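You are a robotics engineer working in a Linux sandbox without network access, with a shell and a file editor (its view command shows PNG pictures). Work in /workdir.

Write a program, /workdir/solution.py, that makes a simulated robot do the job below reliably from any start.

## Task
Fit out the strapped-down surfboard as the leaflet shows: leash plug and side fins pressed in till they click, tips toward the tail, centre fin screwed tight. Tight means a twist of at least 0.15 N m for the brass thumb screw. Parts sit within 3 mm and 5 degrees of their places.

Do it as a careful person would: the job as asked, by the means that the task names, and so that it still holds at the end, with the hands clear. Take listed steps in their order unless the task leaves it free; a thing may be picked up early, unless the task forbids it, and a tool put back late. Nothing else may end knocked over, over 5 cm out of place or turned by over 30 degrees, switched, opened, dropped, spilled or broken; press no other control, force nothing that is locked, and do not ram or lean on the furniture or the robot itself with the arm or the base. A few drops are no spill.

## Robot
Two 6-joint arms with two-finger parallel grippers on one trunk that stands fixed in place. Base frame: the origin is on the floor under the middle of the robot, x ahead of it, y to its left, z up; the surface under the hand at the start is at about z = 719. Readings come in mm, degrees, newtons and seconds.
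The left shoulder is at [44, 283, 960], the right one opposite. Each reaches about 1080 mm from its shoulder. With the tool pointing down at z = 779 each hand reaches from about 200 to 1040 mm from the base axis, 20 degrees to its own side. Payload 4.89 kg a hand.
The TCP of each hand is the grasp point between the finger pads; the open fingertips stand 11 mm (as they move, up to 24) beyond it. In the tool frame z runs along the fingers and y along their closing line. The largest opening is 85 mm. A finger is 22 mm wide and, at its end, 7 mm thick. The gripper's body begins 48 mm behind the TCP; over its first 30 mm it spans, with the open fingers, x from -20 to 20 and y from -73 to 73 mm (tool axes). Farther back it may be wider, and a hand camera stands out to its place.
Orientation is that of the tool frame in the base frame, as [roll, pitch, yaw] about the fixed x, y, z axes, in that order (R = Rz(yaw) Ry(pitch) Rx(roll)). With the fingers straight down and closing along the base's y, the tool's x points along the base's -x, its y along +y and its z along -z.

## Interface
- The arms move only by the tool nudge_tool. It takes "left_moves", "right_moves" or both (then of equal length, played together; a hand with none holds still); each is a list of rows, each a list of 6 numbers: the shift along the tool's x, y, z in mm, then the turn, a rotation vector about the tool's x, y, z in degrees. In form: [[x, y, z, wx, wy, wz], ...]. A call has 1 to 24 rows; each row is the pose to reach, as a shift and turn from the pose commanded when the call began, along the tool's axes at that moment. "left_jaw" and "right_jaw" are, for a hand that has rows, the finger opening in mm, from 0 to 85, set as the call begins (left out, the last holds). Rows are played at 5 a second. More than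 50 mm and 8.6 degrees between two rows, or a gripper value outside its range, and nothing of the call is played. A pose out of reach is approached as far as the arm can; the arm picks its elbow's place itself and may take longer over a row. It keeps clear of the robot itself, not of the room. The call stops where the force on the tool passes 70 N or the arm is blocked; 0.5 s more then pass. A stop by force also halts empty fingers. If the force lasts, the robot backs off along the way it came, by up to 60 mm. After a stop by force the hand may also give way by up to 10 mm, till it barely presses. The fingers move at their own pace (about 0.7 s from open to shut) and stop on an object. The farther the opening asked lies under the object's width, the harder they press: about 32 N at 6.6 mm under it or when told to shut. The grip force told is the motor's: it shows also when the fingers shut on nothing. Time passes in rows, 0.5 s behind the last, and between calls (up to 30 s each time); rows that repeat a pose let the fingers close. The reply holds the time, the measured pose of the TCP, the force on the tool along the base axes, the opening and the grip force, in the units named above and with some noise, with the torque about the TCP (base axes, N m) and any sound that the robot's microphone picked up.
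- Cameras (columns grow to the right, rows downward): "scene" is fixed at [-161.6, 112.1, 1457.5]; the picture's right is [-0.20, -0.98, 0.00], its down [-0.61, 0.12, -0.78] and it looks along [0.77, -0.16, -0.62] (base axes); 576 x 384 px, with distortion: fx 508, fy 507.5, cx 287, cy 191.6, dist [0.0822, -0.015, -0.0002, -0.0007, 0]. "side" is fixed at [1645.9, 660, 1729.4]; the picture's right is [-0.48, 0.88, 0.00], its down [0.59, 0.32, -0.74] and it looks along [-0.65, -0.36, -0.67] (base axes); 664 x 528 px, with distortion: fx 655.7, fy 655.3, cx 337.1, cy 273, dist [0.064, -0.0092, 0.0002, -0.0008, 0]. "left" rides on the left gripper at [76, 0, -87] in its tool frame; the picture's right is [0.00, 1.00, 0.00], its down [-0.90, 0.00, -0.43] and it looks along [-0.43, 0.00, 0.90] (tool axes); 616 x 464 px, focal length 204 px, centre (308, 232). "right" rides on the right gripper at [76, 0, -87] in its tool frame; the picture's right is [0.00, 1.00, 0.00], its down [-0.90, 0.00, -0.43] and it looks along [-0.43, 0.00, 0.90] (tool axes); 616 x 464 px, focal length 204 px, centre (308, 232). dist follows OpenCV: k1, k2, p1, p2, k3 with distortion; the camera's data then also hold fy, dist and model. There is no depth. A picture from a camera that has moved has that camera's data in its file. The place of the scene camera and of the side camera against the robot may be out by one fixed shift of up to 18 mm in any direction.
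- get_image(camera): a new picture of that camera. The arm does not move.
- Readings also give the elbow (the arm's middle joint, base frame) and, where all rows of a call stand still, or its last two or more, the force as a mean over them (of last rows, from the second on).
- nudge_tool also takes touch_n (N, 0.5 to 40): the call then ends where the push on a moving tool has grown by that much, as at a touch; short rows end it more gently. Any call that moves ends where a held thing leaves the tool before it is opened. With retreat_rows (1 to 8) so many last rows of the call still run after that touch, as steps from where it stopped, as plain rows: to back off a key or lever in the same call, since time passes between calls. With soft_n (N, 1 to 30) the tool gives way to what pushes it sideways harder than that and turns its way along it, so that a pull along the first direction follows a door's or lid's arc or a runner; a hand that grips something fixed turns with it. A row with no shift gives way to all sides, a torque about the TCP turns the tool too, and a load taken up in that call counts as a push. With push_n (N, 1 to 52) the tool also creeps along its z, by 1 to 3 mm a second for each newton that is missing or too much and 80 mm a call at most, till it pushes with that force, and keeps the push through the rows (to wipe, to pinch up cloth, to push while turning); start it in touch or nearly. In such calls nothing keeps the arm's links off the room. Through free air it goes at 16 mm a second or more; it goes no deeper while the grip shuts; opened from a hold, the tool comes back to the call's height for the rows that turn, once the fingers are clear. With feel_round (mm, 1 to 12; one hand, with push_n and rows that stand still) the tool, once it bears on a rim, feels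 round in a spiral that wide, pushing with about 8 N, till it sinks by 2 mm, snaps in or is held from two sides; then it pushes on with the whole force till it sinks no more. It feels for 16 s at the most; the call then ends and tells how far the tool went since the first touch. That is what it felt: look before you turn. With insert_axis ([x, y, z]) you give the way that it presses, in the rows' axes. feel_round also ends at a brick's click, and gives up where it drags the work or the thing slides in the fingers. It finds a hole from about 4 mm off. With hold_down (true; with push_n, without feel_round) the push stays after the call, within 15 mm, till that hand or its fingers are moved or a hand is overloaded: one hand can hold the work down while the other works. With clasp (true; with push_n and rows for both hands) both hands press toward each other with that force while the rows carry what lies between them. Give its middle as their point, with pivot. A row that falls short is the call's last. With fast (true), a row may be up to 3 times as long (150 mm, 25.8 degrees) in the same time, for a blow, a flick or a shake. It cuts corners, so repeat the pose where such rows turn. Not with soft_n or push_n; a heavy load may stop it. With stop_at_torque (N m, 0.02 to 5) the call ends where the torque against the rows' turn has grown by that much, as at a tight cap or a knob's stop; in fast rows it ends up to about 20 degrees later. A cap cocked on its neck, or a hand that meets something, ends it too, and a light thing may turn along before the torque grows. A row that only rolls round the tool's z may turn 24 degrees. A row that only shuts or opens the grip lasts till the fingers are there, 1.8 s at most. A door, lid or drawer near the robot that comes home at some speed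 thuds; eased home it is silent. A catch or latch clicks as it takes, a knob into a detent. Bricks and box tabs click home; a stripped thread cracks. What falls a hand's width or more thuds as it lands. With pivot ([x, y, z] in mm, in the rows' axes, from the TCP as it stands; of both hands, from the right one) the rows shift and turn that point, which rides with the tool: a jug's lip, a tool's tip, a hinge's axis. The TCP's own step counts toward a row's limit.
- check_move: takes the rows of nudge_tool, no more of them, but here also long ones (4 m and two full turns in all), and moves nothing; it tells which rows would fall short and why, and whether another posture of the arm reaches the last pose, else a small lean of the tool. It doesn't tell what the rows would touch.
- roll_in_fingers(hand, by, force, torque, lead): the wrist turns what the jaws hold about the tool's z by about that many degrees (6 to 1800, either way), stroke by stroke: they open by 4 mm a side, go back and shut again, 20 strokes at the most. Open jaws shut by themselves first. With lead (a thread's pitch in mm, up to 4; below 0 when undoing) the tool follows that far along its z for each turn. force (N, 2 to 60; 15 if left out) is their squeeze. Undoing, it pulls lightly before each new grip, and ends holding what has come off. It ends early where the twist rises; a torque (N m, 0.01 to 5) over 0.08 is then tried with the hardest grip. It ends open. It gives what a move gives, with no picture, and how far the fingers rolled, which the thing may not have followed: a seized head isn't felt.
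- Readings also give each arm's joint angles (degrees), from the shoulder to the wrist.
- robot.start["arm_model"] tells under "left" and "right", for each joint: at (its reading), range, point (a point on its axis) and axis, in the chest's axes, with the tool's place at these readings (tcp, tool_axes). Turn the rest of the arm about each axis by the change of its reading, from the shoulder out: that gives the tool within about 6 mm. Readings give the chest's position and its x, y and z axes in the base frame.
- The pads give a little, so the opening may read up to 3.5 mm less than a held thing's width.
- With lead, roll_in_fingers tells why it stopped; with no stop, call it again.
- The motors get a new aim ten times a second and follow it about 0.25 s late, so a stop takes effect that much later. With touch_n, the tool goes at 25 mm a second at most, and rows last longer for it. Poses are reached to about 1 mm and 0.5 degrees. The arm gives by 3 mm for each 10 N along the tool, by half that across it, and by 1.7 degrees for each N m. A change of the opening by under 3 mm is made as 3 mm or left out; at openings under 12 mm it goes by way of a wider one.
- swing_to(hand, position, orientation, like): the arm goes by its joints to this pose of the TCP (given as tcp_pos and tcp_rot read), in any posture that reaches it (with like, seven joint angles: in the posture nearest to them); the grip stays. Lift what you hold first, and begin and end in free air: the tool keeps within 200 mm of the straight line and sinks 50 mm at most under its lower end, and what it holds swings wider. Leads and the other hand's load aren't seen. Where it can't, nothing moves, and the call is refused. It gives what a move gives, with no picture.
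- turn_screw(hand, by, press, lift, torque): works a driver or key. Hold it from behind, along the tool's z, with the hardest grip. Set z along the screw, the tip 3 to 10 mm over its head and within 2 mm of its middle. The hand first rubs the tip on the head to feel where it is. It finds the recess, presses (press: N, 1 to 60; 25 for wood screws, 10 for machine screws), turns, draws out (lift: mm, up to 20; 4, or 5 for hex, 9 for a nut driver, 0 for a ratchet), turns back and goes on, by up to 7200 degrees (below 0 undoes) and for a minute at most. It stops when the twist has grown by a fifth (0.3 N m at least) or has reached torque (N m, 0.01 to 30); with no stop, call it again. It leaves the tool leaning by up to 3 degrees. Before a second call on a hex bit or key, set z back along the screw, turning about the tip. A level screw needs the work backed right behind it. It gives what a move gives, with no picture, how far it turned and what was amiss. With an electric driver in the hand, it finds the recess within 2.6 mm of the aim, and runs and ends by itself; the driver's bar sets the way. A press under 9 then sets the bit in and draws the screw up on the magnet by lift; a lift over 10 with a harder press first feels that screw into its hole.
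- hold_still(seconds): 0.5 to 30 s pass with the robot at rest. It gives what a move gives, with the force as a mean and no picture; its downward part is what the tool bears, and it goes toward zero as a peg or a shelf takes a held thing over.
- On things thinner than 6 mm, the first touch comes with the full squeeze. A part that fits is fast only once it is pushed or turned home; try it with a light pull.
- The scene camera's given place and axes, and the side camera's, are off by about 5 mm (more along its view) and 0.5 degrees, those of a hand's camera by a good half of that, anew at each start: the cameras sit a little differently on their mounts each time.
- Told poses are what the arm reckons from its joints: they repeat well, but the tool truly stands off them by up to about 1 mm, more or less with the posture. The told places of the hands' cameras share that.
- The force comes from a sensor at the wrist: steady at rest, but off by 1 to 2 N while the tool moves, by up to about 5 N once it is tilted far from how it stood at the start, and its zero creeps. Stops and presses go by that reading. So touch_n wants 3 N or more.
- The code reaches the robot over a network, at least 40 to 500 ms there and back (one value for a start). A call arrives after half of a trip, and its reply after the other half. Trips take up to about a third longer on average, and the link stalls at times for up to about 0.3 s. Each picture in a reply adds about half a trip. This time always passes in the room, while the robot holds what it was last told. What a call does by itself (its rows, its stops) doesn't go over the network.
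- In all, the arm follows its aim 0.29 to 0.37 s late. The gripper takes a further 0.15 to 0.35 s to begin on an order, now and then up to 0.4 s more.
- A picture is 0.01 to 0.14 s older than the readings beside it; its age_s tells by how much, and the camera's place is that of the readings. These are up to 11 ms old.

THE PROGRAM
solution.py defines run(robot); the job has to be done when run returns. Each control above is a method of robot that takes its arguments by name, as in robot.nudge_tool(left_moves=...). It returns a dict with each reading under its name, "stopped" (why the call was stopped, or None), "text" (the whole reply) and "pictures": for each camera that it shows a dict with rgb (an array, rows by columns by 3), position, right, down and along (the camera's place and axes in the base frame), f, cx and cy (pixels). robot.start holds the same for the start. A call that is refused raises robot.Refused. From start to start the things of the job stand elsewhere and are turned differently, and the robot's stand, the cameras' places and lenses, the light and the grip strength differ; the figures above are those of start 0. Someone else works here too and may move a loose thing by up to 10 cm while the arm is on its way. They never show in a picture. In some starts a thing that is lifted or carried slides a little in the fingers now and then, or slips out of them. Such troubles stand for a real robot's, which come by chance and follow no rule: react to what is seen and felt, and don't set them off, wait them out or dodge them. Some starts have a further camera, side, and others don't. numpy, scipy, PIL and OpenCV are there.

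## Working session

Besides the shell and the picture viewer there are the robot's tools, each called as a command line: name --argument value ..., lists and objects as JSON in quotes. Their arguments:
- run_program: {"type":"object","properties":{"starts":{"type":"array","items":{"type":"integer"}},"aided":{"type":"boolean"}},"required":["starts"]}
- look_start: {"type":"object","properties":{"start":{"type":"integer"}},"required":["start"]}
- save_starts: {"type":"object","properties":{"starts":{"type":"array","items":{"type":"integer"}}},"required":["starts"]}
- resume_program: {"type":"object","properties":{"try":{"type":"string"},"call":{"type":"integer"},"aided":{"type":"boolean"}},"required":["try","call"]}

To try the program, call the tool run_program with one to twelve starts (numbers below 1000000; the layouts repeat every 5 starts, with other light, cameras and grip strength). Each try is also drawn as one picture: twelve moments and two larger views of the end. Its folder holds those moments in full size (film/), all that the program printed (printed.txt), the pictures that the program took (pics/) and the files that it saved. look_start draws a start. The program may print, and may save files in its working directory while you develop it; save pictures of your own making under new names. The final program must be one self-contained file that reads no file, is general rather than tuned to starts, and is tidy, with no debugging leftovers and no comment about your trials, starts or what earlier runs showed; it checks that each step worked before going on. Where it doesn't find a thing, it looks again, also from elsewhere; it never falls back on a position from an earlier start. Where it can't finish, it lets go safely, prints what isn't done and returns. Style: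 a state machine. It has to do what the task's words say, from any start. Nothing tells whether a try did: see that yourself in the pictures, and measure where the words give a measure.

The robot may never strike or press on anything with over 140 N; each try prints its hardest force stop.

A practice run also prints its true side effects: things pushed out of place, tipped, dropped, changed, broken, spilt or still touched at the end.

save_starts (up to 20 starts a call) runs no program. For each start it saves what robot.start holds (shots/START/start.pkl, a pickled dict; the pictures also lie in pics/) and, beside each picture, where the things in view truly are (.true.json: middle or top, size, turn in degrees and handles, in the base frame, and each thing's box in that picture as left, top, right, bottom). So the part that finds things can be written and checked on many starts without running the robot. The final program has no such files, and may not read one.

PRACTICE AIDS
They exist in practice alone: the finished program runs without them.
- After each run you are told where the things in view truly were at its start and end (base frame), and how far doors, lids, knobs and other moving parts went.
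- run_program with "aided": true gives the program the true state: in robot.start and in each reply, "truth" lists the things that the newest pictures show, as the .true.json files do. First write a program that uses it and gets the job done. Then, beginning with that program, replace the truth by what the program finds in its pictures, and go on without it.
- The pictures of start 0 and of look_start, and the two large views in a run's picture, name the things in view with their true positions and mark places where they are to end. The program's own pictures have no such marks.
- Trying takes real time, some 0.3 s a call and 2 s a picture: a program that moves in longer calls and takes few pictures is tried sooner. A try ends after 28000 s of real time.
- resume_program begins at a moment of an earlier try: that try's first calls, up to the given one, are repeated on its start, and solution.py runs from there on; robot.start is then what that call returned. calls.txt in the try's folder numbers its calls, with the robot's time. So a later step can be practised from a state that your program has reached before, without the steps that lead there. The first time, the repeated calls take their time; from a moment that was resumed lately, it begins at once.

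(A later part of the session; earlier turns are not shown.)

```bash
cd /workdir && cat src/4_plan.py
```

```text
# ------------------------------------------------------------------------------ planning

# hold: the tool's pose in the part's frame.  The hand comes and goes along its z by `run_in`.
# Only a `firm` grip is used to press a fin home; one that `drags` bears on the part and never shuts.
Grip = namedtuple("Grip", "hold opening width run_in cost firm by_edges drags", defaults=[True, False, False])
# A pose at which a part is let go, in the board's frame, with its foot `sunk` into the board.
Place = namedtuple("Place", "pose sunk final cost", defaults=[0, False, 0])
Move = namedtuple("Move", "cost arm grip source place")
Step = namedtuple("Step", "name shape x y")
BRUSH = 3.5             # how far the balls round a hand may cut into something, where nothing else will do
LAST_RESORT = 5000      # what that costs


class Part:
    def __init__(self, shape, where, slot=None):
        self.shape, self.pose, self.slot = shape, where, slot
        self.first_pose = where
        self.suspects = []
        self.turn_seen = self.fastened = self.fitted = False
        self.askew = False      # true while neither a slot nor a floor tells the exact plane of a blade


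def leaflet(far):
    """The steps in their order; of each pair of fins, the one beyond the centre fin comes first."""
    return [Step("leash plug", PLUG, 0, 0), Step("centre fin", TEAL, -113.1, 0), Step("thumb screw", SCREW, -201.1, 0),
            Step("far front fin", ORANGE, -300, 135 * far), Step("near front fin", ORANGE, -300, -135 * far),
            Step("far rear fin", YELLOW, -150, 110 * far), Step("near rear fin", YELLOW, -150, -110 * far)]


def face_grips(fin):
    """Pinches of the blade's middle or tip, leaning toward nose or tail, with the palm clear."""
    for firm, lean, turn in itertools.product((True, False), range(-60, 61, 5), (0, 180)):
        x, z, cost = (0.1, 0.62, 0) if firm else (0.34, 0.85, 220)
        hold = pose(x * fin.height, 0, z * fin.height, ry=lean) @ DOWN @ pose(rz=turn)
        edge = apply(inv(hold), fin.hull)
        back = max(0, -38 - edge[np.abs(edge[:, 0]) < 35, 2].min())
        run_in = 30 - edge[:, 2].min() - back
        yield Grip(hold @ pose(z=-back), 26, (1.5, 9.0), run_in, cost + abs(lean) + turn / 3, firm)


def edge_grips(fin):
    """Grips across the blade from either side, at its middle or near its tip.

    The blade tapers, so that it squeezes out unless the fingers reach well past it.
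    """
    middle, tip = (fin.chord, fin.chord_width), (fin.tip_chord, fin.tip_width)
    kinds = [(middle, 50, 2 + fingertip(fin.chord_width), 150), (middle, 50, 15.5, 500), (middle, 60, 13, 500),
             (middle, 70, 10.5, 500), (middle, 90, 10, 600), (tip, 70, 13, 900), (tip, 90, 11, 900), (tip, 110, 9, 900)]
    kinds += [(middle, lean, 10, 1300) for lean in (30, 40, 50, 110, 130)]
    for ((chord, width), lean, bite, cost), side, turn in itertools.product(kinds, (1, -1), (90, -90)):
        hold = chord @ pose(rx=side * lean) @ DOWN @ pose(z=bite - fingertip(width), rz=turn)
        yield Grip(hold, min(85, width + 22), (0.75 * width, 1.15 * width + 2), 37 + bite,
                   cost + 20 * (side * turn > 0), bite > 16, True)


def flat_grips(fin):
    """A blade that lies flat is too thin to pinch; so its tab or tongue is pinched, or the fingertips drag it."""
    tab, length, half = pose(z=-7), 2 * fin.half_tab, fin.thickness / 2
    kinds = [(tab, length - 18, length - 18, -half, 300)]
    kinds += [(fin.chord @ pose(z=-20, ry=turn), 28, 28, 0.5 - half, 400) for turn in (0, 60, 120)]
    kinds.append((fin.tip_chord @ pose(ry=90), 20, 20, -1.5, 900))
    if length < 75:
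        kinds.append((tab, 85, length, half - 0.5, 300))
    if fin is TEAL:
        kinds.append((pose(-81, 0, -5, ry=90), 26, 6, half - 0.5, 300))
    for (frame, opening, width, bite, cost), lean, side, turn in itertools.product(
            kinds, (45, 65, 85, 125, 140), (1, -1), (90, -90)):
        corner = pose(0, side * 11 * np.sign(90 - lean), fingertip(width))
        hold = frame @ pose(y=side * bite, rx=side * lean) @ DOWN @ inv(corner) @ pose(rz=turn)
        yield Grip(hold, opening, (width - 4, width + 4), 50, cost + abs(lean - 85), False, False, bite < 0)


def round_grips(shape):
    """Grips across the head from above, from aside or from below, with the fingertips off the ground."""
    tips = [(0, -13, 0), (10, -12.5, 0), (20, -11, 0), (30, -9, 1), (45, -7, 1.5), (65, -4.5, 4),
            (90, -shape.head / 2, 6), (115, -13.5, 4), (135, -9.5, 1.5), (150, -7, 1), (180, -4, 0)]
    for (lean, z, beyond), turn, flip in itertools.product(tips, range(0, 180, 30 if shape is PLUG else 180), (0, 180)):
        hold = pose(z=z, rz=turn) @ pose(ry=lean) @ DOWN @ pose(z=beyond - fingertip(24), rz=flip)
        yield Grip(hold, 38, (20.0, 27.0), 26, 2 * min(lean, 45) + turn / 6)


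def grips_for(shape):
    if isinstance(shape, Fin):
        return [*face_grips(shape), *edge_grips(shape), *flat_grips(shape)]
    return list(round_grips(shape))


def alike(shape, where):
    """The poses that come to the same for a round part that stands on an end."""
    if isinstance(shape, Fin) or abs(where[2, 2]) < 0.9:
        return [where]
    return [where @ pose(rz=turn) for turn in range(0, 360, 180 if shape is PLUG and where[2, 2] > 0 else 20)]


def laid_flat(fin, frame):
    """A fin on either face, with its chord across the origin of a level frame and its tip toward the frame's x."""
    return [frame @ pose(z=fin.thickness / 2, ry=90) @ pose(rz=side) @ inv(fin.chord) for side in (90, -90)]


def drag_path(fin, start, end):
    middle = pose(*fin.middle)
    return [row @ inv(middle) for row in rows_through([start @ middle, end @ middle], 15)]


class Bench:
    """What is known of the workplace, and the ways that the arms may take through it."""

    def __init__(self, arms, board):
        self.arms, self.board = arms, board
        self.rack = None
        self.table_edge = np.inf    # how far from the board's middle the table ends on the robot's side
        self.parts = []

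    def stock_rack(self, rack, order):
        self.rack = rack
        self.parts = [Part(fin, rack @ pose(y=y), y) for y, fin in zip(RACK_SLOTS, order)]

    def find_table_edge(self, views):
        y = -self.far_side * STRAP_ANCHOR
        edge = line_edges((80, y, -BOARD_OVER_TABLE), (400, y, -BOARD_OVER_TABLE), (0, np.sign(y), 0), 4)
        fit = fit_pose([(view, edge, any_edge) for view in views], self.board, (0, 15, 0, 0, 0, 0), (10, 4, 2))
        print('Edge', six(inv(self.board) @ fit.pose)[1], round(fit.share, 2), fit.count)  # DBG
        if fit.count > 60:
            self.table_edge = abs(y + (inv(self.board) @ fit.pose)[1, 3])

    def other(self, arm):
        return self.arms[1 - self.arms.index(arm)]

    @property
    def table(self):
        return self.board[2, 3] - BOARD_OVER_TABLE

    @property
    def far_side(self):
        return -np.sign(inv(self.board)[1, 3])

    def outside(self, points):
        """How far points lie outside the table, the board and the rack, seen from above."""
        x, y, _ = np.moveaxis(apply(inv(self.board), points), -1, 0)
        table = -self.far_side * y - self.table_edge
        board = np.maximum(np.abs(y) - np.interp(x, *BOARD_PLAN), x - BOARD_PLAN[0][-1])
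        x, y, _ = np.moveaxis(apply(inv(self.rack), points), -1, 0)
        return table, board, np.max([RACK_PLAN[0][0] - x, x - RACK_PLAN[0][1], np.abs(y) - RACK_PLAN[1][1]], axis=0)

    def ground(self, points):
        """The points of the board, the rack or the table under these."""
        _, off_board, off_rack = self.outside(points)
        on_board = (off_board < 0) & (points[..., 2] > self.board[2, 3] - BOARD_THICKNESS)
        height = np.select([on_board, off_rack < 0], [self.board[2, 3], self.rack[2, 3] - 1], self.table)
        return points * (1, 1, 0) + height[..., None] * UP

    def mask(self, view, sought, point):
        """Hides what could cover the part sought at a point, or be taken for it."""
        eye = view.camera[:3, 3]
        deck = self.ground(level_grid(placed(self.board, np.r_[point[:2], self.board[2, 3]]), 0.7 * norm(point - eye), 4))
        deck = deck[deck[..., 2] > point[2] + BOARD_THICKNESS]
        if len(deck):
            view.hide(np.vstack([deck, deck - 30 * UP]), 2)
        for part in self.parts:
            nearer = norm(apply(part.pose, part.shape.middle) - eye) < norm(point - eye)
            if part is not sought and (nearer or part.shape is sought.shape or isinstance(sought.shape, Round)):
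                view.hide(apply(part.pose, part.shape.crown), 2)
        return view

    def fit_loose(self, views, shape, guess, **options):
        fit = fit_loose_fin if isinstance(shape, Fin) else fit_loose_round
        return fit(views, shape, guess, self.ground(apply(guess, shape.balance))[2], **options)

    def over_mouth(self, point):
        offsets = np.abs(apply(inv(self.board), point)[:2] - FLANGES[:, :2])
        return np.all(offsets < FLANGES[:, 2:] / 2 - 5, axis=1).any() or self.outside(point)[2] < 0

    def find(self, views, shape, point, half, hunches):
        """The best fit for a part that lies anyhow within `half` of a point, or else at one of these poses.

        Where nothing fits, it is the likeliest pose, with no share.
        """
        def judged(guess):
            fit = self.fit_loose(views, shape, guess)
            middle = apply(fit.pose, shape.middle)
            over = apply(fit.pose, shape.hull)[:, 2].min() - self.ground(middle)[2]
            lowest = -5 if isinstance(shape, Round) and not self.over_mouth(middle) else -26
            painted = paint_share(views, shape, fit.pose, 0.8 * shape.crown + 0.2 * shape.middle) > 0.25
            return fit if fit.count > 50 and painted and not -60 < over < lowest else Fit(guess, 0.0, 0)

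        if len(views) < 2:
            return Fit(hunches[0], 0.0, 0)
        ground = self.ground(level_grid(placed(self.board, point), half, 3))
        if isinstance(shape, Fin):
            fits = [judged(where) for where in fin_poses(views, shape, ground, self.board) + hunches]
        else:
            spots = round_spots(views, shape, ground)
            fits = [judged(where) for spot in spots[:3] for where in resting_poses(shape, spot, shape.rests)]
            fits += map(judged, hunches)
            if len(spots) and best_of(fits).share < 0.8:
                cocked = best_of(map(judged, resting_poses(shape, spots[0], COCKED)))
                fits.append(judged(judged(cocked.pose).pose))
        for fit in sorted(fits, key=lambda fit: -fit.count * (2 - 1 / max(fit.share, 0.01)))[:3]: print('    fit', round(fit.share, 2), fit.count, six(inv(self.board) @ fit.pose), round(tilt(fit.pose)))  # DBG
        return best_of(fits)

    def clearances(self, balls, ignore, arms):
        """The least room from balls to each of the table, board, rack, leaflet, all parts but one and these arms."""
        centres = balls[:, :3]
        x, y, z = apply(inv(self.board), centres).T
        off_table, off_board, off_rack = self.outside(centres)
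        before_leaflet = 185 + 0.35 * z - self.far_side * y
        rooms = [np.maximum(off_table - 25, np.clip(off_table, z + BOARD_OVER_TABLE, z + BOARD_OVER_TABLE + 14)),
                 np.max([off_board, z, -BOARD_THICKNESS - z], axis=0),
                 np.maximum(off_rack, centres[:, 2] - self.rack[2, 3] + 1),
                 np.max([before_leaflet, z - 185, -130 - x], axis=0)]
        hulls = np.vstack([apply(where, part.shape.hull)
                           for part in self.parts if part is not ignore for where in [part.pose] + part.suspects])
        rooms.append(cKDTree(hulls, balanced_tree=False).query(centres)[0] - 3)
        for others in (arm.balls for arm in arms):
            rooms.append(np.min(norm(centres[:, None] - others[:, :3], axis=2) - others[:, 3], axis=1))
        return np.min(rooms - balls[:, 3], axis=1)

    def room(self, arm, tools, opening, part=None, held=None, alone=False):
        """The least room round the arm, and round the part if it is held and may sag, at these poses."""
        balls = [arm.posture(tool, opening).balls for tool in tools]
        if held is not None:
            sag = UP * (12 if isinstance(part.shape, Fin) else 0)
            balls += [np.insert(apply(tool @ held, part.shape.hull) - sag, 3, 3, axis=1) for tool in tools]
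        return min(self.clearances(np.vstack(balls), part, [] if alone else [self.other(arm)]))

    def way_over(self, arm, corners, floor, margin, room):
        """The lowest way over a line of poses that keeps above a floor; None if there is none."""
        stations = corners[:1]
        for corner in corners[1:]:
            stations += arm.sweep(stations[-1], corner)
        line = stations[:1] + rows_through(stations, 28)

        def lifted(tool, height):
            return arm.within_reach(raised(tool, height - tool[2, 3]), 2)

        heights = np.r_[line[0][2, 3], np.full(len(line) - 2, floor), line[-1][2, 3]]
        for i, tool in enumerate(line):
            while (lack := margin - room([lifted(tool, heights[i])])) > 0:
                heights[i] += max(lack, 6)
                if heights[i] > floor + 500:
                    return None
        heights = np.minimum(np.maximum.accumulate(heights), np.maximum.accumulate(heights[::-1])[::-1])
        way = [*map(lifted, line, ndimage.maximum_filter(heights, 3)), corners[-1]]
        rows = rows_through(corners[:1] + way, 28)
        clear = room(rows) > min(0, room(corners[:1]) - 1, max(-10, room(corners[-1:]) - 1))
        return way if clear and all(arm.reaches(row, 0, 0) for row in rows[2:]) else None

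    def route(self, arm, goal, opening, part=None, held=None):
        """A clear way to a pose, or None.  A part is carried low and along the fins, so that it could not fall far."""
        def room(tools):
            return self.room(arm, tools, opening, part, held)

        def risk(way):
            points = np.array([tool[:3, 3] for tool in [start] + way])
            drops = (points - self.ground(points))[:, 2]
            return norm(np.diff(points, axis=0), axis=1) @ (20 + drops[1:] - min(drops[0], drops[-1]))

        def over(tool, x, y):
            return placed(tool, apply(self.board, (x, y, 0)))

        def drawn_in(tool):
            return pose(*140 * unit((arm.base - tool[:3, 3]) * (1, 1, 0))) @ tool

        def ways(detours, floors, margin):
            for floor, detour in itertools.product(floors, detours):
                if way := self.way_over(arm, [start, *detour, goal], floor, margin, room):
                    yield way

        start = arm.aim
        low, high = sorted((start[2, 3], goal[2, 3]))
        if held is not None:
            (x, y, _), (goal_x, goal_y, _) = apply(inv(self.board), [start[:3, 3], goal[:3, 3]])
            lanes = [[over(goal, min(x, 140), lane), over(goal, goal_x, lane)] for lane in (goal_y, -95, -60, 60, 95)]
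            lanes += [[over(start, min(x, 160), y), *lane] for lane in lanes]
            if best := min(ways([[], *lanes], [low], 13), key=risk, default=None):
                return best
        detours = [[], [drawn_in(goal)], [drawn_in(start)], [drawn_in(start), drawn_in(goal)],
                   [arm.upright(arm.base + (520, 0, 140))]]
        sidesteps = [[pose(*way) @ start] for way in ring_edges((0, 0, 0), 90, 6)[:, 0]]
        return next(itertools.chain(ways(detours, (high, low), 20), ways(sidesteps, [low], 3)), None)

    def lookout(self, arms, point, wishes, taken, nearest, part):
        """An arm and a free pose with a plain sight of a point, from near a direction wished and from none taken."""
        options = []
        for distance, slant, bearing, side in itertools.product(
                nearest + np.arange(0, 200, 60), (55, 40, 22), range(0, 360, 20), (1, -1)):
            frame = placed(self.board, point) @ pose(rz=bearing)
            eye = apply(frame @ pose(rx=side * slant), UP * distance)
            tool = placed(frame @ pose(rx=side * max(0, slant - 38)) @ DOWN, eye)
            tool = tool @ pose(*-CAMERA + (distance / 6, 0, 0))
            astray = np.arccos(min(1, np.max(unit(np.array(wishes)) @ unit(eye - point))))
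            options += [(astray + distance / 300 + np.dot(gap(arm.aim, tool), (1 / 2000, 1 / 400)), arm, tool)
                        for arm in arms if all(other @ unit(eye - point) < 0.93 for other in taken)]
        for _, arm, tool in sorted(options, key=lambda option: option[0]):
            if arm.reaches(tool, 12) and self.room(arm, [tool], 85) > 24:
                sight = np.insert(np.linspace(point, apply(tool, CAMERA), 20)[2:], 3, 5, axis=1)
                if min(self.clearances(sight, part, [self.other(arm)])) > 0 and self.route(arm, tool, 85):
                    return arm, tool
        return None

    def places(self, step, part):
        """A part's own place, then those from which it can be taken anew, by another grip or hand.

        The plug is keyed; so one that has toppled is first to be stood on the board, where its bar shows.
        """
        shape, far = step.shape, self.far_side
        sunk = shape.depth - shape.standing
        places = [Place(pose(step.x, step.y, shape.standing), sunk, True)]
        if isinstance(shape, Round):
            lying = [Place(where) for where in resting_poses(shape, np.array([step.x - 80, -55 * far, -1]), shape.rests)
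                     if apply(where, shape.hull)[:, 2].min() > -4]
            return lying if shape is PLUG and not part.turn_seen else places + lying
        if step.y * far > 0:
            places.append(Place(pose(step.x, -step.y, shape.standing), sunk))
        places.append(Place(inv(self.board) @ part.first_pose, sunk))
        if shape is not TEAL:
            places += [Place(place.pose @ pose(rz=180), sunk) for place in places]
        frames = [edge @ pose(x=0.19 * shape.height) for edge in self.edges()]
        frames += [pose(-310, 70 * far, rz=turn) @ pose(x=20) for turn in range(0, 360, 60)]
        lying = [Place(where, cost=150 * self.off_table(apply(frame, (60, 0, 0))))
                 for frame in frames for where in laid_flat(shape, frame)]
        if abs(part.pose[2, 1]) > 0.85:
            flat = inv(self.board) @ self.flattened(shape, part.pose) @ pose(*shape.middle)
            lying += [Place(flat @ pose(x, 0, z, ry=turn) @ pose(*-shape.middle))
                      for x, z, turn in itertools.product((-60, 0, 60), (-90, -40, 50), (-70, 0, 70))]
        return places + [place for place in lying if min(self.elbow_room(part, [self.board @ place.pose])) > 2]

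    def edges(self):
        """Level frames on the edges of the board, the table and the rack, with x pointing outward."""
        far = self.far_side
        rail = np.array([(x, -far * np.interp(x, *BOARD_PLAN)) for x in range(-410, 0, 65)])
        edges = [pose(*(a + b) / 2, rz=heading(b - a) - 90 * far) for a, b in zip(rail, rail[1:])]
        if self.table_edge < np.inf:
            edges += [pose(x, -far * self.table_edge, -BOARD_OVER_TABLE, rz=-90 * far) for x in (100, 150)]
        return edges + [inv(self.board) @ self.rack @ pose(x, y, -1, rz=180 * (x < 0))
                        for x in RACK_PLAN[0] for y in (-60, -20, 20, 60)]

    def off_table(self, point):
        """Whether a point in the board's frame may have no table under it."""
        return -self.far_side * point[1] > self.table_edge or apply(inv(self.rack) @ self.board, point)[0] > 90

    def flattened(self, fin, where):
        """The pose in which a leaning fin would lie flat on what is under its tab."""
        return fin.flattened(where, self.ground(apply(where, -UP * fin.depth))[2])

    def elbow_room(self, part, poses, height=8):
        """The clearances beside a fin that lies flat at these poses, at this height over it."""
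        points = np.vstack([apply(where, part.shape.hull) for where in poses]) + height * UP
        return self.clearances(np.insert(points, 3, 3, axis=1), part, [])

    def drag_cost(self, part, start, end):
        """What it costs to drag a part from pose to pose; infinite unless it lies flat, is borne and meets nothing.

        A fin that is propped up may be drawn off what lies under it.
        """
        fin = part.shape
        if isinstance(fin, Round) or start[2, 1] * end[2, 1] < 0.85 or abs(self.flattened(fin, start) - end)[2, 3] > 3:
            return np.inf
        path = drag_path(fin, start, end)
        borne = np.array([apply(where, [fin.balance, (-fin.half_tab, 0, -7), (fin.half_tab, 0, -7)])
                          for where in [start] + path])
        floors = np.array([self.table, self.board[2, 3], self.rack[2, 3]])
        overhang = self.outside(borne)[np.abs(floors - end[2, 3]).argmin()].max(axis=1)
        height = 8 if abs(start[2, 1]) > 0.999 else 22
        tolerated = np.minimum(0, self.elbow_room(part, [start], height))
        clear = all(self.elbow_room(part, path[1:] + [end], height) > tolerated)
        return 5 * len(path) if clear and overhang.max() <= max(-6, overhang[0]) else np.inf

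    def lift_off(self, shape, where):
        """The poses through which a part is taken up; one at or under the board's edge is first drawn out."""
        hull = apply(where, shape.hull)
        if hull[:, 2].min() < self.board[2, 3] - BOARD_THICKNESS and self.outside(hull)[1].min() < 10:
            ways = self.board[:3, 0], -self.far_side * self.board[:3, 1], self.far_side * self.board[:3, 1]
            for distance, way in itertools.product(range(20, 200, 10), ways):
                if self.outside(hull + distance * way)[1].min() > 25:
                    return [pose(*out * way + up * UP) @ where for out, up in ((0, 5), (distance, 5), (distance, 26))]
        return [raised(where, 26)]

    def strain(self, arm, grip, part, poses):
        """What it costs in reach and room to grip a part at the first pose and hold it at the others; or infinite."""
        tools = [where @ grip.hold for where in poses]
        if tools[0][2, 2] > 0.1 or not arm.reaches(tools[0], 2):
            return np.inf
        shut = self.room(arm, tools, np.mean(grip.width), part, alone=True)
        if shut < -BRUSH:
            return np.inf
        coming = [tools[0] @ pose(z=-grip.run_in * share) for share in (0, 0.5, 1)]
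        slack, roll, ease, _ = zip(*map(arm.posture, coming + tools[1:]))
        if min(slack) < 2 or min(ease) < 1:
            return np.inf
        room = self.room(arm, coming, grip.opening, part, alone=True)
        column = [raised(tools[-1], height) for height in (-13 * (len(tools) > 1), 14, 28)]
        shut = min(shut, self.room(arm, column, np.mean(grip.width), part, alone=True))
        if min(room, shut) < -BRUSH:
            return np.inf
        brushes = min(room, shut) < 0
        return 2 * max(0, 14 - slack[-1]) + 4 * max(0, 6 - room) + abs(roll[-1]) / 20 + LAST_RESORT * brushes

    def plan(self, part, places, shunned=(), in_hand=None):
        """The first move of the cheapest chain of moves that brings a part to the first of these places.

        shunned: poses of the tool at which grasps have failed; in_hand: the arm and grip that hold it now.
        """
        holds = list(itertools.product(self.arms, grips_for(part.shape))) + [in_hand] * bool(in_hand)
        prices = np.array([200 + grip.cost for _, grip in holds])

        def strains(where, failed=()):
            poses = alike(part.shape, where)
            table = np.array([[self.strain(arm, grip, part, lift)
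                               + sum(80 * np.exp(-gap(lift[0] @ grip.hold, tool)[1] / 30) for tool in failed)
                               for arm, grip in holds]
                              for lift in ([each] + self.lift_off(part.shape, each) for each in poses)])
            return table.min(axis=0), np.array(poses)[table.argmin(axis=0)]

        def drags(start):
            costs = [self.drag_cost(part, start, self.board @ place.pose) for place in places]
            return np.where([grip.drags for _, grip in holds], np.c_[costs], 0)

        here, sources = strains(part.pose, shunned)
        if in_hand:
            here = np.r_[np.full(len(holds) - 1, np.inf), 0]
        there, targets = map(np.array, zip(*(strains(self.board @ place.pose) for place in places)))
        there += [[place.cost / 2] for place in places]
        hops = np.min(there[:, None] + there + prices + [drags(self.board @ place.pose) for place in places], axis=2)
        to_go = np.r_[0, np.full(len(places) - 1, np.inf)]
        for _ in places:
            to_go = np.minimum(to_go, np.min(hops + to_go, axis=1))
        costs = here + prices + drags(part.pose) + there + to_go[:, None]
        if part.askew:
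            costs += LAST_RESORT * np.outer([place.sunk > 0 for place in places], [grip.by_edges for _, grip in holds])
        i, j = np.unravel_index(costs.argmin(), costs.shape)
        return Move(costs[i, j], *holds[j], sources[j], places[i]._replace(pose=inv(self.board) @ targets[i, j]))
```

```bash
cd /workdir && sed -n 1,330p src/5_job.py
```

```text
# ------------------------------------------------------------------------- state machine

class State(Enum):
    SURVEY = auto()
    CALIBRATE = auto()
    STUDY_RACK = auto()
    CHOOSE = auto()
    LOCATE = auto()
    DRAG = auto()
    GRASP = auto()
    CARRY = auto()
    SET_DOWN = auto()
    ENTER = auto()
    PRESS_FIN = auto()
    PRESS_PLUG = auto()
    TIGHTEN = auto()
    INSPECT = auto()
    RECOVER = auto()
    SHOW = auto()
    SEARCH = auto()
    GIVE_UP = auto()
    FINISH = auto()
    DONE = auto()


FASTENING = {PLUG: State.PRESS_PLUG, SCREW: State.TIGHTEN}
SETBACKS_PER_STEP = 10
ROUNDS_PER_STEP = 16
SEARCH_AREAS = ((140, -40, 30), (-150, 0, 30), (30, -20, -75), (350, -70, 30),
                (-420, 0, 30), (140, 200, 30), (-150, -190, -75), (0, 110, -75))


def search_pattern(shape):
    """The offsets at which a part's foot is tried, the nearest first."""
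    if isinstance(shape, Fin):
        offsets = itertools.product((0, 1.6, -1.6), np.arange(-4, 5) * 0.7)
    else:
        offsets = [(1.1 * (i + j / 2), 0.95 * j) for i, j in itertools.product(range(-3, 4), repeat=2)]
    return sorted((offset for offset in offsets if norm(offset) < 3.4), key=norm)


class Job:
    """Each state is the method of its name; it returns the next state or raises Trouble."""

    def __init__(self, robot):
        self.link = Link(robot)
        self.arms = [Arm(self.link, name) for name in ("left", "right")]
        self.bench = None
        self.todo = leaflet(1)
        self.setbacks = self.rounds = 0
        self.shunned = []
        self.arm = self.part = self.grip = self.place = None
        self.site = None    # the board's pose as the working hand finds it round the place
        self.held = None    # the part's pose in the tool frame
        self.clicks = 0     # how many had been heard before the part was entered

    def run(self):
        state = State.SURVEY
        while state is not State.DONE:
            try:
                state = getattr(self, state.name.lower())()
            except Trouble as trouble:
                print(f"{state.name}: {trouble}")
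                state = self.after_trouble_in(state)
        print("Not done: " + ", ".join(step.name for step in self.todo) if self.todo else "All parts are fitted.")

    def after_trouble_in(self, state):
        self.setbacks += 1
        if state is State.FINISH:
            return State.DONE
        if state is State.GIVE_UP:
            return State.FINISH
        if self.setbacks > SETBACKS_PER_STEP:
            return State.GIVE_UP
        return state if self.part is None else State.RECOVER

    # ---- moves that several states share

    def way_to(self, arm, goal, *load):
        way = self.bench.route(arm, goal, *load)
        if way is None:
            raise Trouble(f"there is no clear way for the {arm.name} arm")
        return way

    def travel(self, arm, goal, jaw):
        """Takes an empty hand to a pose; while a part is astray, it feels its way down."""
        way = self.way_to(arm, goal, max(jaw, arm.opening))
        if self.part and self.part.suspects:
            arm.glide(*way[:-1], jaw=jaw)
            arm.glide(goal, step=10, touch=8)
        else:
            arm.glide(*way, jaw=jaw)

    def park(self, arm):
        rest = arm.upright(arm.base + (390, arm.side * 180, 140))
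        if gap(arm.aim, rest)[0] > 20:
            self.travel(arm, rest, arm.opening)

    def look_from(self, arm, tool, jaw=85):
        if self.held is None:
            self.park(self.bench.other(arm))
        self.travel(arm, tool, jaw)
        return arm.look()

    def look_at(self, point, frame, bearings, slant, nearest):
        """Yields a free hand's view of a point for each choice of bearings in a level frame, if there is one."""
        arms = [arm for arm in self.arms if self.held is None or arm is not self.arm]
        taken = []
        for choice in bearings:
            wishes = [(frame @ pose(rz=bearing) @ pose(ry=slant))[:3, 2] for bearing in choice]
            if lookout := self.bench.lookout(arms, point, wishes, taken, nearest, self.part):
                view = self.look_from(*lookout)
                taken.append(unit(view.camera[:3, 3] - point))
                yield view

    def holding(self):
        return self.held is not None and self.grip.width[0] < self.arm.opening < self.grip.width[1]

    def check_hold(self):
        if not self.holding():
            raise Trouble(f"the {self.part.shape.name} is not in the fingers")

    def lift(self, height):
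        self.arm.glide(self.arm.within_reach(raised(self.arm.aim, height), 1), step=5)

    def bring(self, tool):
        """Carries the held part to a pose of the tool."""
        arm = self.arm
        self.park(self.bench.other(arm))
        load = arm.opening, self.part, self.held
        way = self.way_to(arm, arm.within_reach(tool, 2), *load)
        arm.glide(*way, step=30, touch=10 if self.bench.room(arm, way[-1:], *load) < 0 else None)
        self.check_hold()

    def let_go(self):
        arm = self.arm
        self.part.pose, self.held = arm.tool @ self.held, None
        arm.set_jaw(self.grip.opening)
        arm.glide(arm.within_reach(arm.aim @ pose(z=-self.grip.run_in), 1), step=12)

    def tool_for(self, depth, offset=(0, 0)):
        """The pose of the tool that has the held part's foot this deep at its place."""
        return self.site @ pose(*offset, self.place.sunk - depth) @ self.place.pose @ inv(self.held)

    def foot(self):
        """The offset and the depth of the held part's foot at its place."""
        offset = apply(inv(self.site) @ self.arm.tool @ self.held - self.place.pose, -UP * self.part.shape.depth)
        return offset[:2], self.place.sunk - offset[2]

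    def bear_down(self, enough):
        """Presses harder step by step, keeping the tool over one spot, till enough() or 50 N; then eases off."""
        arm = self.arm
        spot = arm.tool[:3, 3]
        for _ in range(30):
            drift = (arm.tool[:3, 3] - spot)[:2] * (arm.force[2] > 6)
            arm.move(pose(*(-0.6 * drift), -2.5) @ arm.aim, step=1.3)
            print('   press', (arm.tool[:3, 3] - spot) @ self.site[:3, :3], 'tool over mouth', round(arm.tool[2, 3] - self.site[2, 3], 1), 'F', arm.force @ self.site[:3, :3], arm.opening)  # DBG
            done = enough()
            if done or arm.force[2] > 50:
                break
        arm.move(placed(arm.aim, (*spot[:2], arm.tool[2, 3])), step=4)
        return done

    # ---- finding the work

    def survey(self):
        """Finds the board and the rack roughly, in the first pictures or else from other places."""
        arms = {arm.name: arm for arm in self.arms}
        pictures = self.link.robot.start["pictures"]
        if self.setbacks:
            for arm in self.arms:
                out = (380 + 90 * (self.setbacks % 3), arm.side * (-80 + 160 * (self.setbacks % 2)), 220)
                tool = arm.upright(arm.base + out)
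                arm.glide(raised(arm.aim, max(0, tool[2, 3] - arm.aim[2, 3])), tool)
            pictures = {name: self.link.call("get_image", camera=name)["pictures"][name] for name in pictures}
        views = [View(picture, arms.get(name)) for name, picture in pictures.items()]
        fits = [fit for fit in (find_board(view, self.arms[0].base[2] - 150) for view in views) if fit]
        if not fits:
            raise Trouble("the board's fin boxes are not in sight")
        bench = Bench(self.arms, max(fits, key=lambda fit: fit.count).pose)
        for view in views:
            view.balance(bench.board)
        around = bench.board @ pose(100, 0, RACK_OVER_TABLE - BOARD_OVER_TABLE)
        rack, order, score = find_rack(views, around, 450, 6, range(-180, 180, 10))
        print('survey', len(fits), score, six(inv(bench.board) @ rack))  # DBG
        if score < 0.15:
            raise Trouble("the rack of fins is not in sight")
        bench.stock_rack(rack, order)
        self.bench, self.todo = bench, leaflet(bench.far_side)
        return State.CALIBRATE

    def calibrate(self):
        """Finds each hand camera's true seat, and the board's pose, from views of the flanges."""
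        bench = self.bench
        boards = {}
        for arm in sorted(self.arms, key=lambda arm: -norm(arm.base - bench.rack[:3, 3])):
            over = apply(bench.board, (-140 + 10 * self.setbacks, -30 * bench.far_side, 170 + 5 * self.setbacks))
            middle = arm.within_reach(placed(DOWN, over), 35)[:3, 3]
            tools = [arm.upright(middle - UP * drop, roll)
                     for drop, roll in ((0, -50), (0, 120), (115, 120), (115, 30), (115, -60))]
            tools += [arm.upright(middle - UP * 170) @ pose(rx=lean) @ pose(z=-130) for lean in (-28, 28)]
            views = [self.look_from(arm, arm.within_reach(tool, 15)) for tool in tools]
            first = find_board(views[0], bench.board[2, 3]) or find_board(views[1], bench.board[2, 3])
            mount, fit = fit_mount(views, first.pose if first else bench.board)
            print(arm.name, six(mount).round(2), round(fit.share, 2), fit.count, six(fit.pose).round(2))  # DBG
            if fit.share < 0.8 or fit.count < 600:
                raise Trouble(f"the {arm.name} camera's views of the board do not agree")
            arm.mount, arm.calibrated, bench.board = mount, True, fit.pose
            arm.gains = views[1].balance(bench.board)
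            boards[arm] = fit.pose
        bench.board = between(*boards.values(), 0.5)
        for arm, board in boards.items():
            arm.bias = apply(board - bench.board, (-140, 0, 0))
            arm.aim = pose(*-arm.bias) @ arm.aim
        return State.STUDY_RACK

    def study_rack(self):
        """Finds the rack, its fins, the plug and the screw from close above."""
        bench = self.bench
        arm = min(self.arms, key=lambda arm: norm(arm.base - bench.rack[:3, 3]))
        around = placed(bench.board, (*bench.rack[:2, 3], bench.table + RACK_OVER_TABLE))
        tools = [around @ pose(-20 - 10 * self.setbacks, y, 190 + 15 * self.setbacks) @ DOWN for y in (-120, 0, 110)]
        tools = [arm.rolled(tool, np.clip(arm.posture(tool).roll, -150, 150)) for tool in tools]
        views = [self.look_from(arm, arm.within_reach(tool, 15)) for tool in tools]
        rack, order, score = find_rack(views, around, 90 + 30 * self.setbacks, 3, range(-180, 180, 4))
        fit = fit_rack(views, rack, dict(zip(RACK_SLOTS, order)), (6, 6, 0.3, 0, 0, 2), (7, 4, 2))
        print(arm.name, 'rack', score, six(inv(rack) @ fit.pose), fit.share, six(inv(bench.board) @ fit.pose))  # DBG
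        if score < 0.15 or fit.share < 0.55:
            raise Trouble("the fins in the rack are not made out")
        bench.stock_rack(fit.pose, order)
        bench.find_table_edge(views)
        for view, part in itertools.product(views, bench.parts):
            view.hide(apply(part.pose, part.shape.crown), 2)
        for shape in (PLUG, SCREW):
            found = bench.find(views, shape, bench.rack[:3, 3], 240, [bench.rack @ pose(*RACK_SCREW)])
            bench.parts.append(Part(shape, found.pose))
        self.setbacks = 0
        return State.CHOOSE

    # ---- fetching

    @property
    def seat(self):
        """Where the present step's part ends, in the board's frame."""
        step = self.todo[0]
        return pose(step.x, step.y, step.shape.seated)

    def stands_in(self):
        """Whether the plug or the screw stands in its mouth, a loose plug with its bar along the board."""
        shape, offset = self.part.shape, inv(self.bench.board @ self.seat) @ self.part.pose
        turned = shape is PLUG and offset[2, 3] > 8 and abs(wrap(heading(offset[:3, 0]), 180)) > 3
        inside = norm(offset[:2, 3]) < 3 and offset[2, 3] + shape.seated < shape.standing + 3 and tilt(offset) < 10
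        return isinstance(shape, Round) and inside and not turned

    def choose(self):
        """Ticks off a step whose part is home; else picks the part, arm, grip and place for the next move."""
        if not self.todo:
            return State.FINISH
        bench, step = self.bench, self.todo[0]
        parts = [part for part in bench.parts if part.shape is step.shape and not part.fitted]
        parts = [part for part in parts if part.slot is None] or parts
        self.part = parts[0]
        offset = inv(bench.board @ self.seat) @ self.part.pose
        if self.part.fastened and norm(offset[:3, 3]) < 3 and tilt(offset) < 4:
            self.part.fitted, self.setbacks, self.rounds, self.shunned = True, 0, 0, []
            self.todo.pop(0)
            return State.CHOOSE
        self.rounds += 1
        if self.rounds > ROUNDS_PER_STEP:
            return State.GIVE_UP
        if self.stands_in():
            return FASTENING[step.shape]
        self.part.turn_seen = tilt(self.part.pose) < 3
        for allowed in (1, 2, 6, None):
            plans = [(bench.plan(part, bench.places(step, part)[:allowed], self.shunned), part) for part in parts]
            move, self.part = min(plans, key=lambda plan: plan[0].cost)
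            if move.cost < (LAST_RESORT if allowed else np.inf):
                _, self.arm, self.grip, self.part.pose, self.place = move
                print(step.name, self.arm.name, 'cost', round(move.cost), 'g%d' % self.grip.cost + 'E' * self.grip.by_edges + 'D' * self.grip.drags, 'lean', round(180 - tilt(self.part.pose @ self.grip.hold)), round(180 - tilt(self.place.pose @ self.grip.hold)), 'to', self.place.pose[:3, 3].round(), 'final' * self.place.final)  # DBG
                return State.LOCATE
        raise Trouble(f"no hand can bring the {step.shape.name} to its place")

    def locate(self):
        """Brings the open hand up to the part and sees where that is now."""
        arm, grip, part, bench = self.arm, self.grip, self.part, self.bench
        self.shunned.append(part.pose @ grip.hold)
        ready = grip.hold @ pose(z=-grip.run_in)
        if isinstance(part.shape, Round):
            views = []
            for height in (65, 0):
                tool = arm.within_reach(raised(part.pose @ ready, height), 1)
                views.append(self.look_from(arm, tool, grip.opening))
                fit = bench.fit_loose(views, part.shape, part.pose, height_known=True)
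                print('  located', six(inv(part.pose) @ fit.pose), round(fit.share, 2), expect(part, fit.pose), truth_of(part))  # DBG
                if fit.share < 0.55:
                    raise Trouble(f"the {part.shape.name} is no longer where it was")
                part.pose = fit.pose
        else:
            view = self.look_from(arm, part.pose @ ready, grip.opening)
            if part.slot is not None:
                stock = {other.slot: other.shape for other in bench.parts if other.slot is not None}
                fit = fit_rack([view], bench.rack, stock, (1, 1, 0.3, 0, 0, 0.2), (3, 2))
                print('  located', six(inv(part.pose) @ fit.pose @ pose(y=part.slot)), round(fit.share, 2), fit.count)  # DBG
                part.pose = fit.pose @ pose(y=part.slot)
            elif tilt(part.pose) > 60 and face_in_sight(view, part.shape, part.pose):
                fit = fit_part([view], part.shape, part.pose, (2, 2, 0, 0, 0, 2), (5, 3, 2), pose(*part.pose[:3, 3]))
                print('  located', six(inv(part.pose) @ fit.pose), round(fit.share, 2), fit.count)  # DBG
                if fit.share < 0.45:
                    raise Trouble(f"the {part.shape.name} is no longer where it was")
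                part.pose = fit.pose
        return State.DRAG if grip.drags else State.GRASP

    def drag(self):
        """Bears on a flat fin's tab with the fingertips and slides it toward its place, as far as the arm can go."""
        arm, grip, part, bench = self.arm, self.grip, self.part, self.bench
        path = drag_path(part.shape, part.pose, bench.board @ self.place.pose)
        path = [part.pose, *itertools.takewhile(lambda where: bench.strain(arm, grip, part, [where]) < np.inf, path)]
        arm.glide(raised(part.pose @ grip.hold, 4), step=5, touch=6)
        part.pose = path[-1]
        arm.move(*(raised(bench.flattened(part.shape, where) @ grip.hold, -3) for where in path[:1] * 3 + path), step=8)
        print('  dragged', len(path), arm.force, arm.opening)  # DBG
        self.lift(50)
        return State.SEARCH

    def grasp(self):
        """Shuts the fingers on the part and lifts it clear."""
        arm, grip, part = self.arm, self.grip, self.part
        self.held, part.slot = inv(grip.hold), None
```

```bash
cd /workdir && sed -n '331,$p' src/5_job.py
```

```text
        if not arm.move(part.pose @ grip.hold, step=5, touch=6):
            print('  touched', six(inv(arm.tool) @ part.pose @ grip.hold), arm.force)  # DBG
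            if gap(arm.tool, part.pose @ grip.hold)[0] > (10 if isinstance(part.shape, Fin) else 6):
                raise Trouble(f"the hand met something at the {part.shape.name}")
            arm.move(placed(arm.aim, apply(arm.tool, -0.6 * UP)), step=3)
        offset = six(inv(arm.tool) @ part.pose @ grip.hold)
        self.held = pose(*(offset * (1, 0, 1, 0, 1, 0))) @ self.held
        arm.set_jaw(0)
        print('  shut', arm.opening, arm.read('gripper_force'), arm.force, six(inv(arm.aim) @ arm.tool))  # DBG
        self.check_hold()
        self.shunned.pop()
        part.fastened = False
        lift_off = self.bench.lift_off(part.shape, arm.aim @ self.held)
        arm.glide(*(arm.within_reach(where @ inv(self.held), 1) for where in lift_off), step=5)
        return State.CARRY

    def carry(self):
        """Brings the part over its place, and sees where exactly that is."""
        arm, shape, bench = self.arm, self.part.shape, self.bench
        self.site = bench.board
        self.bring(self.tool_for(-40))
        arm.glide(self.tool_for(-20), step=5, touch=5)
        view = arm.look()
        self.check_hold()
        if self.grip.by_edges:
            fit = fit_part([view], shape, arm.tool @ self.held, (3, 1, 2, 0.5, 4, 0.3), (8, 4, 2))
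            print('  in hand', six(inv(arm.tool @ self.held) @ fit.pose), round(fit.share, 2))  # DBG
            if fit.share > 0.6 and abs(unit(apply(inv(self.held), CAMERA))[1]) > 0.6:
                self.held = inv(arm.tool) @ fit.pose
        print('  expect', expect(self.part, arm.tool @ self.held), arm.opening, truth_of(self.part, arm.tool @ self.held))  # DBG
        if not self.place.sunk:
            return State.SET_DOWN
        view.hide(apply(arm.tool @ self.held, shape.hull), 2)
        self.site = board_near(view, bench.board, self.place.pose)
        if shape is SCREW:
            hole = ring_edges((*self.seat[:2, 3], -1.5), 2.3, 24)
            fit = fit_pose([(view, hole, any_edge)], self.site, (1, 0.5, 0, 0, 0, 0), (3, 2))
            print('  hole', six(inv(self.site) @ fit.pose), round(fit.share, 2), fit.count)  # DBG
            self.site = fit.pose
        return State.ENTER

    def set_down(self):
        """Lays the part on the board, to take it anew."""
        self.arm.move(self.tool_for(-4), step=3, touch=4)
        self.arm.move(self.tool_for(0), step=0.8, touch=3)
        self.let_go()
        return State.SEARCH

    # ---- fitting

    def probe(self, offset, rim):
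        """Moves the held part to an offset just over the rim and feels down.  False if walls keep it from that offset."""
        arm, shape = self.arm, self.part.shape
        if not arm.move(self.tool_for(rim - 1.5, offset), step=2, touch=4, rest=3) or norm(arm.force[:2]) > 2.2:
            return norm(offset) == 0 or norm(arm.force[:2]) < 1.2 * abs(arm.force[2])
        arm.settle()
        if not arm.move(self.tool_for(rim + shape.entry + 2, offset), step=0.8, touch=3, rest=3):
            if isinstance(shape, Round):
                arm.move(raised(arm.aim, -2.5), step=1, rest=3)    # a light push lets the chamfer guide it
        return True

    def enter(self):
        """Lowers the part's foot into the mouth; where it meets the rim, it is tried a little beside."""
        arm, shape = self.arm, self.part.shape
        self.clicks, rim = self.link.clicks(), 0.0
        for offset in search_pattern(shape):
            walled_in = not self.probe(offset, rim)
            self.check_hold()
            at, sunk = self.foot()
            print('   aim', np.array(offset), 'at', at, round(sunk, 1), 'F', arm.force @ self.site[:3, :3], walled_in)  # DBG
            if walled_in or sunk > min(rim, rim / 2) + shape.entry:
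                break
            rim = sunk
            if rim < (-12 if isinstance(shape, Round) else -6 if self.grip.by_edges else -2.5):
                raise Trouble(f"the {shape.name} touches too early")
            arm.move(self.tool_for(rim - 1, offset), step=3, rest=0)
        else:
            raise Trouble(f"the {shape.name} does not go in")
        self.site = pose(*0.2 * arm.force[:2]) @ self.site @ pose(*at)
        arm.move(self.tool_for(sunk + 0.5), rest=3)
        if isinstance(shape, Fin):
            return State.PRESS_FIN
        self.let_go()
        return FASTENING[shape]

    def press_fin(self):
        """Presses a side fin till it clicks and the centre fin till it bottoms; one to be taken anew is only stood in."""
        arm, part = self.arm, self.part
        home = self.place.final and self.grip.firm
        clicks = self.clicks + (home and part.shape is not TEAL)
        arm.move(self.tool_for(11), step=2, touch=5, rest=3)
        print('   deep', self.foot(), arm.force)  # DBG
        if not self.bear_down(lambda: self.link.clicks() >= clicks and arm.force[2] > (12 if home else 1.5)):
            raise Trouble(f"the {part.shape.name} did not go home")
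        part.fastened = home
        self.let_go()
        return State.INSPECT

    def measure(self, view, where):
        """Sees how the part sits in its mouth, which leaves it little play but in height.  False if it is not made out."""
        bench, part, shape = self.bench, self.part, self.part.shape
        self.site = board_near(view, bench.board, where)
        play = (2, 0.3, 3, 0.3, 3, 0) if isinstance(shape, Fin) else (0.3, 0.3, 3, 0, 0, 0)
        home = self.site @ where
        fit = best_of(fit_part([view], shape, raised(home, rise), play, (6, 3, 2), floor=home[2, 3] - shape.seated)
                      for rise in (shape.standing - shape.seated, 0))
        if shape is PLUG:
            fit = fit._replace(pose=fit.pose @ pose(rz=bar_turn([view], fit.pose)))
        print('  sits', shape.name, six(inv(home) @ fit.pose), round(fit.share, 2), fit.count, 'paint', round(paint_share([view], shape, fit.pose, shape.core), 2), view.arm.name, six(inv(fit.pose) @ view.camera)[:3], truth_of(part, fit.pose))  # DBG
        made_out = fit.share > 0.55 and fit.count > 20 and paint_share([view], shape, fit.pose, shape.core) > 0.2
        if made_out:
            part.pose, part.askew = bench.board @ inv(self.site) @ fit.pose, False
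        return made_out

    def stand_over(self):
        """Sets the hand that reaches best upright over the plug or screw, and sees how that stands."""
        shape = self.part.shape
        tool = self.bench.board @ pose(*self.seat[:2, 3], shape.standing + fingertip(36) + 10) @ DOWN
        self.arm = max(self.arms, key=lambda arm: min(8, arm.posture(tool).slack) + (arm is self.arm))
        if not self.measure(self.look_from(self.arm, tool, 36), self.seat):
            raise Trouble(f"the {shape.name} does not stand in its place")

    def press_plug(self):
        """Presses the plug with the shut fingers till it clicks and lies low."""
        self.stand_over()
        if not self.stands_in():
            return State.CHOOSE
        arm = self.arm
        home = self.site @ self.seat @ pose(z=fingertip(0)) @ DOWN
        arm.set_jaw(0)
        arm.move(raised(home, -5), step=1, touch=3)
        self.bear_down(lambda: self.link.clicks() > self.clicks and arm.force[2] > 20)
        self.part.fastened = arm.tool[2, 3] - home[2, 3] < 2
        print('   proud', arm.tool[2, 3] - home[2, 3])  # DBG
        self.lift(40)
        if not self.part.fastened:
            raise Trouble("the leash plug did not go home")
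        return State.INSPECT

    def tighten(self):
        """Rolls the screw in the fingers till the twist is well over what counts as tight."""
        self.stand_over()
        if not self.stands_in():
            return State.CHOOSE
        arm = self.arm
        arm.glide(self.site @ self.seat @ pose(z=fingertip(24) - 4.2) @ DOWN, step=4, touch=5)
        for _ in range(6):
            stopped = self.link.call("roll_in_fingers", hand=arm.name, by=720, force=20, torque=0.25, lead=0.4)["stopped"]
            print('   roll', self.link.readings.get('fingers rolled'), stopped, arm.tool[2, 3] - self.site[2, 3], arm.force)  # DBG
            if stopped:
                break
        self.part.fastened = "rose to the torque" in str(stopped)
        arm.reset_aim()
        self.lift(25)
        if not self.part.fastened:
            raise Trouble("the thumb screw did not come tight")
        return State.INSPECT

    def inspect(self):
        """Looks at the part from aside, and from other sides if need be, to measure how it sits in its mouth."""
        bench, part = self.bench, self.part
        where = self.seat if part.fastened else self.place.pose
        part.pose = bench.board @ where
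        middle = apply(part.pose, part.shape.core).mean(axis=0)
        if not any(self.measure(view, where) for view in self.look_at(middle, bench.board, ((90, -90), (60,), (-120,)), 55, 170)):
            raise Trouble(f"the {part.shape.name} is not seen in its place")
        return State.CHOOSE

    # ---- setbacks and the end

    def recover(self):
        """Frees the hand after a setback, and has the part looked at anew, in the fingers or where it lies."""
        self.link.call("hold_still", seconds=2)
        for arm in self.arms:
            arm.reset_aim()
        if self.holding():
            return State.SHOW
        if self.held is not None:
            self.let_go()
        return State.SEARCH

    def show(self):
        """Has the other hand's camera look at the held part, to learn how it now sits in the fingers."""
        arm, part, shape, bench = self.arm, self.part, self.part.shape, self.bench
        foot = apply(arm.tool @ self.held, -UP * shape.depth)
        self.lift(max(5, 45 - (foot - bench.ground(foot))[2]))
        part.pose = arm.tool @ self.held
        open_side = pose(rz=heading(arm.tool[:3, 1]) + 90 * (arm.opening > 15))
        views = list(self.look_at(apply(part.pose, -UP * 25), open_side, ((25, 205), (-25, 155)), 55, 170))
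        for view in views:
            view.hide_hand(arm)
        views.append(arm.look())
        self.check_hold()
        play, axes = (8, 0, 8, 0, 8, 0), arm.tool
        if self.grip.by_edges:
            play, axes = (1, 8, 8, 8, 3, 0.3), part.pose @ shape.chord
        sags, reaches = (range(0, 70, 15), (18, 12, 6, 3, 2)) if isinstance(shape, Fin) else ((0, 4, 8), (6, 3, 2))
        fit = best_of(fit_part(views, shape, raised(arm.tool @ pose(ry=turn) @ self.held, -sag), play, reaches, axes)
                      for sag in sags for turn in (0, -15, 15))
        print('  shown', six(inv(part.pose) @ fit.pose), round(fit.share, 2), fit.count, len(views), expect(part, fit.pose), truth_of(part, fit.pose))  # DBG
        if fit.share < 0.5:
            raise Trouble(f"the {shape.name} is not made out in the fingers")
        self.held = inv(arm.tool) @ fit.pose
        self.grip = self.grip._replace(hold=inv(self.held), firm=self.grip.firm and gap(part.pose, fit.pose)[0] < 25)
        part.askew |= self.setbacks > 2
        self.place = bench.plan(part, bench.places(self.todo[0], part), in_hand=(arm, self.grip)).place
        return State.CARRY

    def search(self):
        """Seeks the part from three sides, round its last place and then all over; a find is confirmed from close by."""
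        bench, part, shape = self.bench, self.part, self.part.shape

        def find_round(point, half, slant, nearest):
            views = [bench.mask(view, part, point)
                     for view in self.look_at(point, bench.board, ((110,), (0,), (-110,)), slant, nearest)]
            fit = bench.find(views, shape, point, half, [part.suspects[-1], part.first_pose, bench.board @ self.seat])
            print('  found' if half > 100 else 'Found', shape.name, round(fit.share, 2), fit.count, apply(inv(bench.board) @ fit.pose, shape.middle).round(), expect(part, fit.pose), truth_of(part, fit.pose))  # DBG
            part.suspects.append(fit.pose)
            return fit

        part.slot, part.suspects = None, part.suspects + [part.pose]
        last = np.r_[part.pose[:2, 3], bench.board[2, 3] + 30]
        for point in (last, *apply(bench.board, np.multiply(SEARCH_AREAS, (1, bench.far_side, 1)))):
            glimpse = find_round(point, 270, 30, 290)
            fit = find_round(apply(glimpse.pose, shape.middle), 70, 42, 170)
            if fit.share > (0.5 if isinstance(shape, Fin) else 0.62):
                part.pose, part.suspects, part.askew = fit.pose, [], abs(fit.pose[2, 1]) < 0.9999
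                return State.CHOOSE
            del part.suspects[-1 if glimpse.share or fit.share else -2:]
        print(f"The {shape.name} is nowhere to be seen.")
        return State.GIVE_UP

    def give_up(self):
        """Lowers what is still held till it rests on something, and lets go."""
        if self.holding():
            self.arm.move(raised(self.arm.aim, self.bench.table - self.arm.aim[2, 3]), step=4, touch=4)
        if self.held is not None:
            self.let_go()
        return State.FINISH

    def finish(self):
        """Takes both hands clear of the work."""
        for arm in self.arms if self.bench else ():
            self.park(arm)
        return State.DONE


def run(robot):
    Job(robot).run()
```

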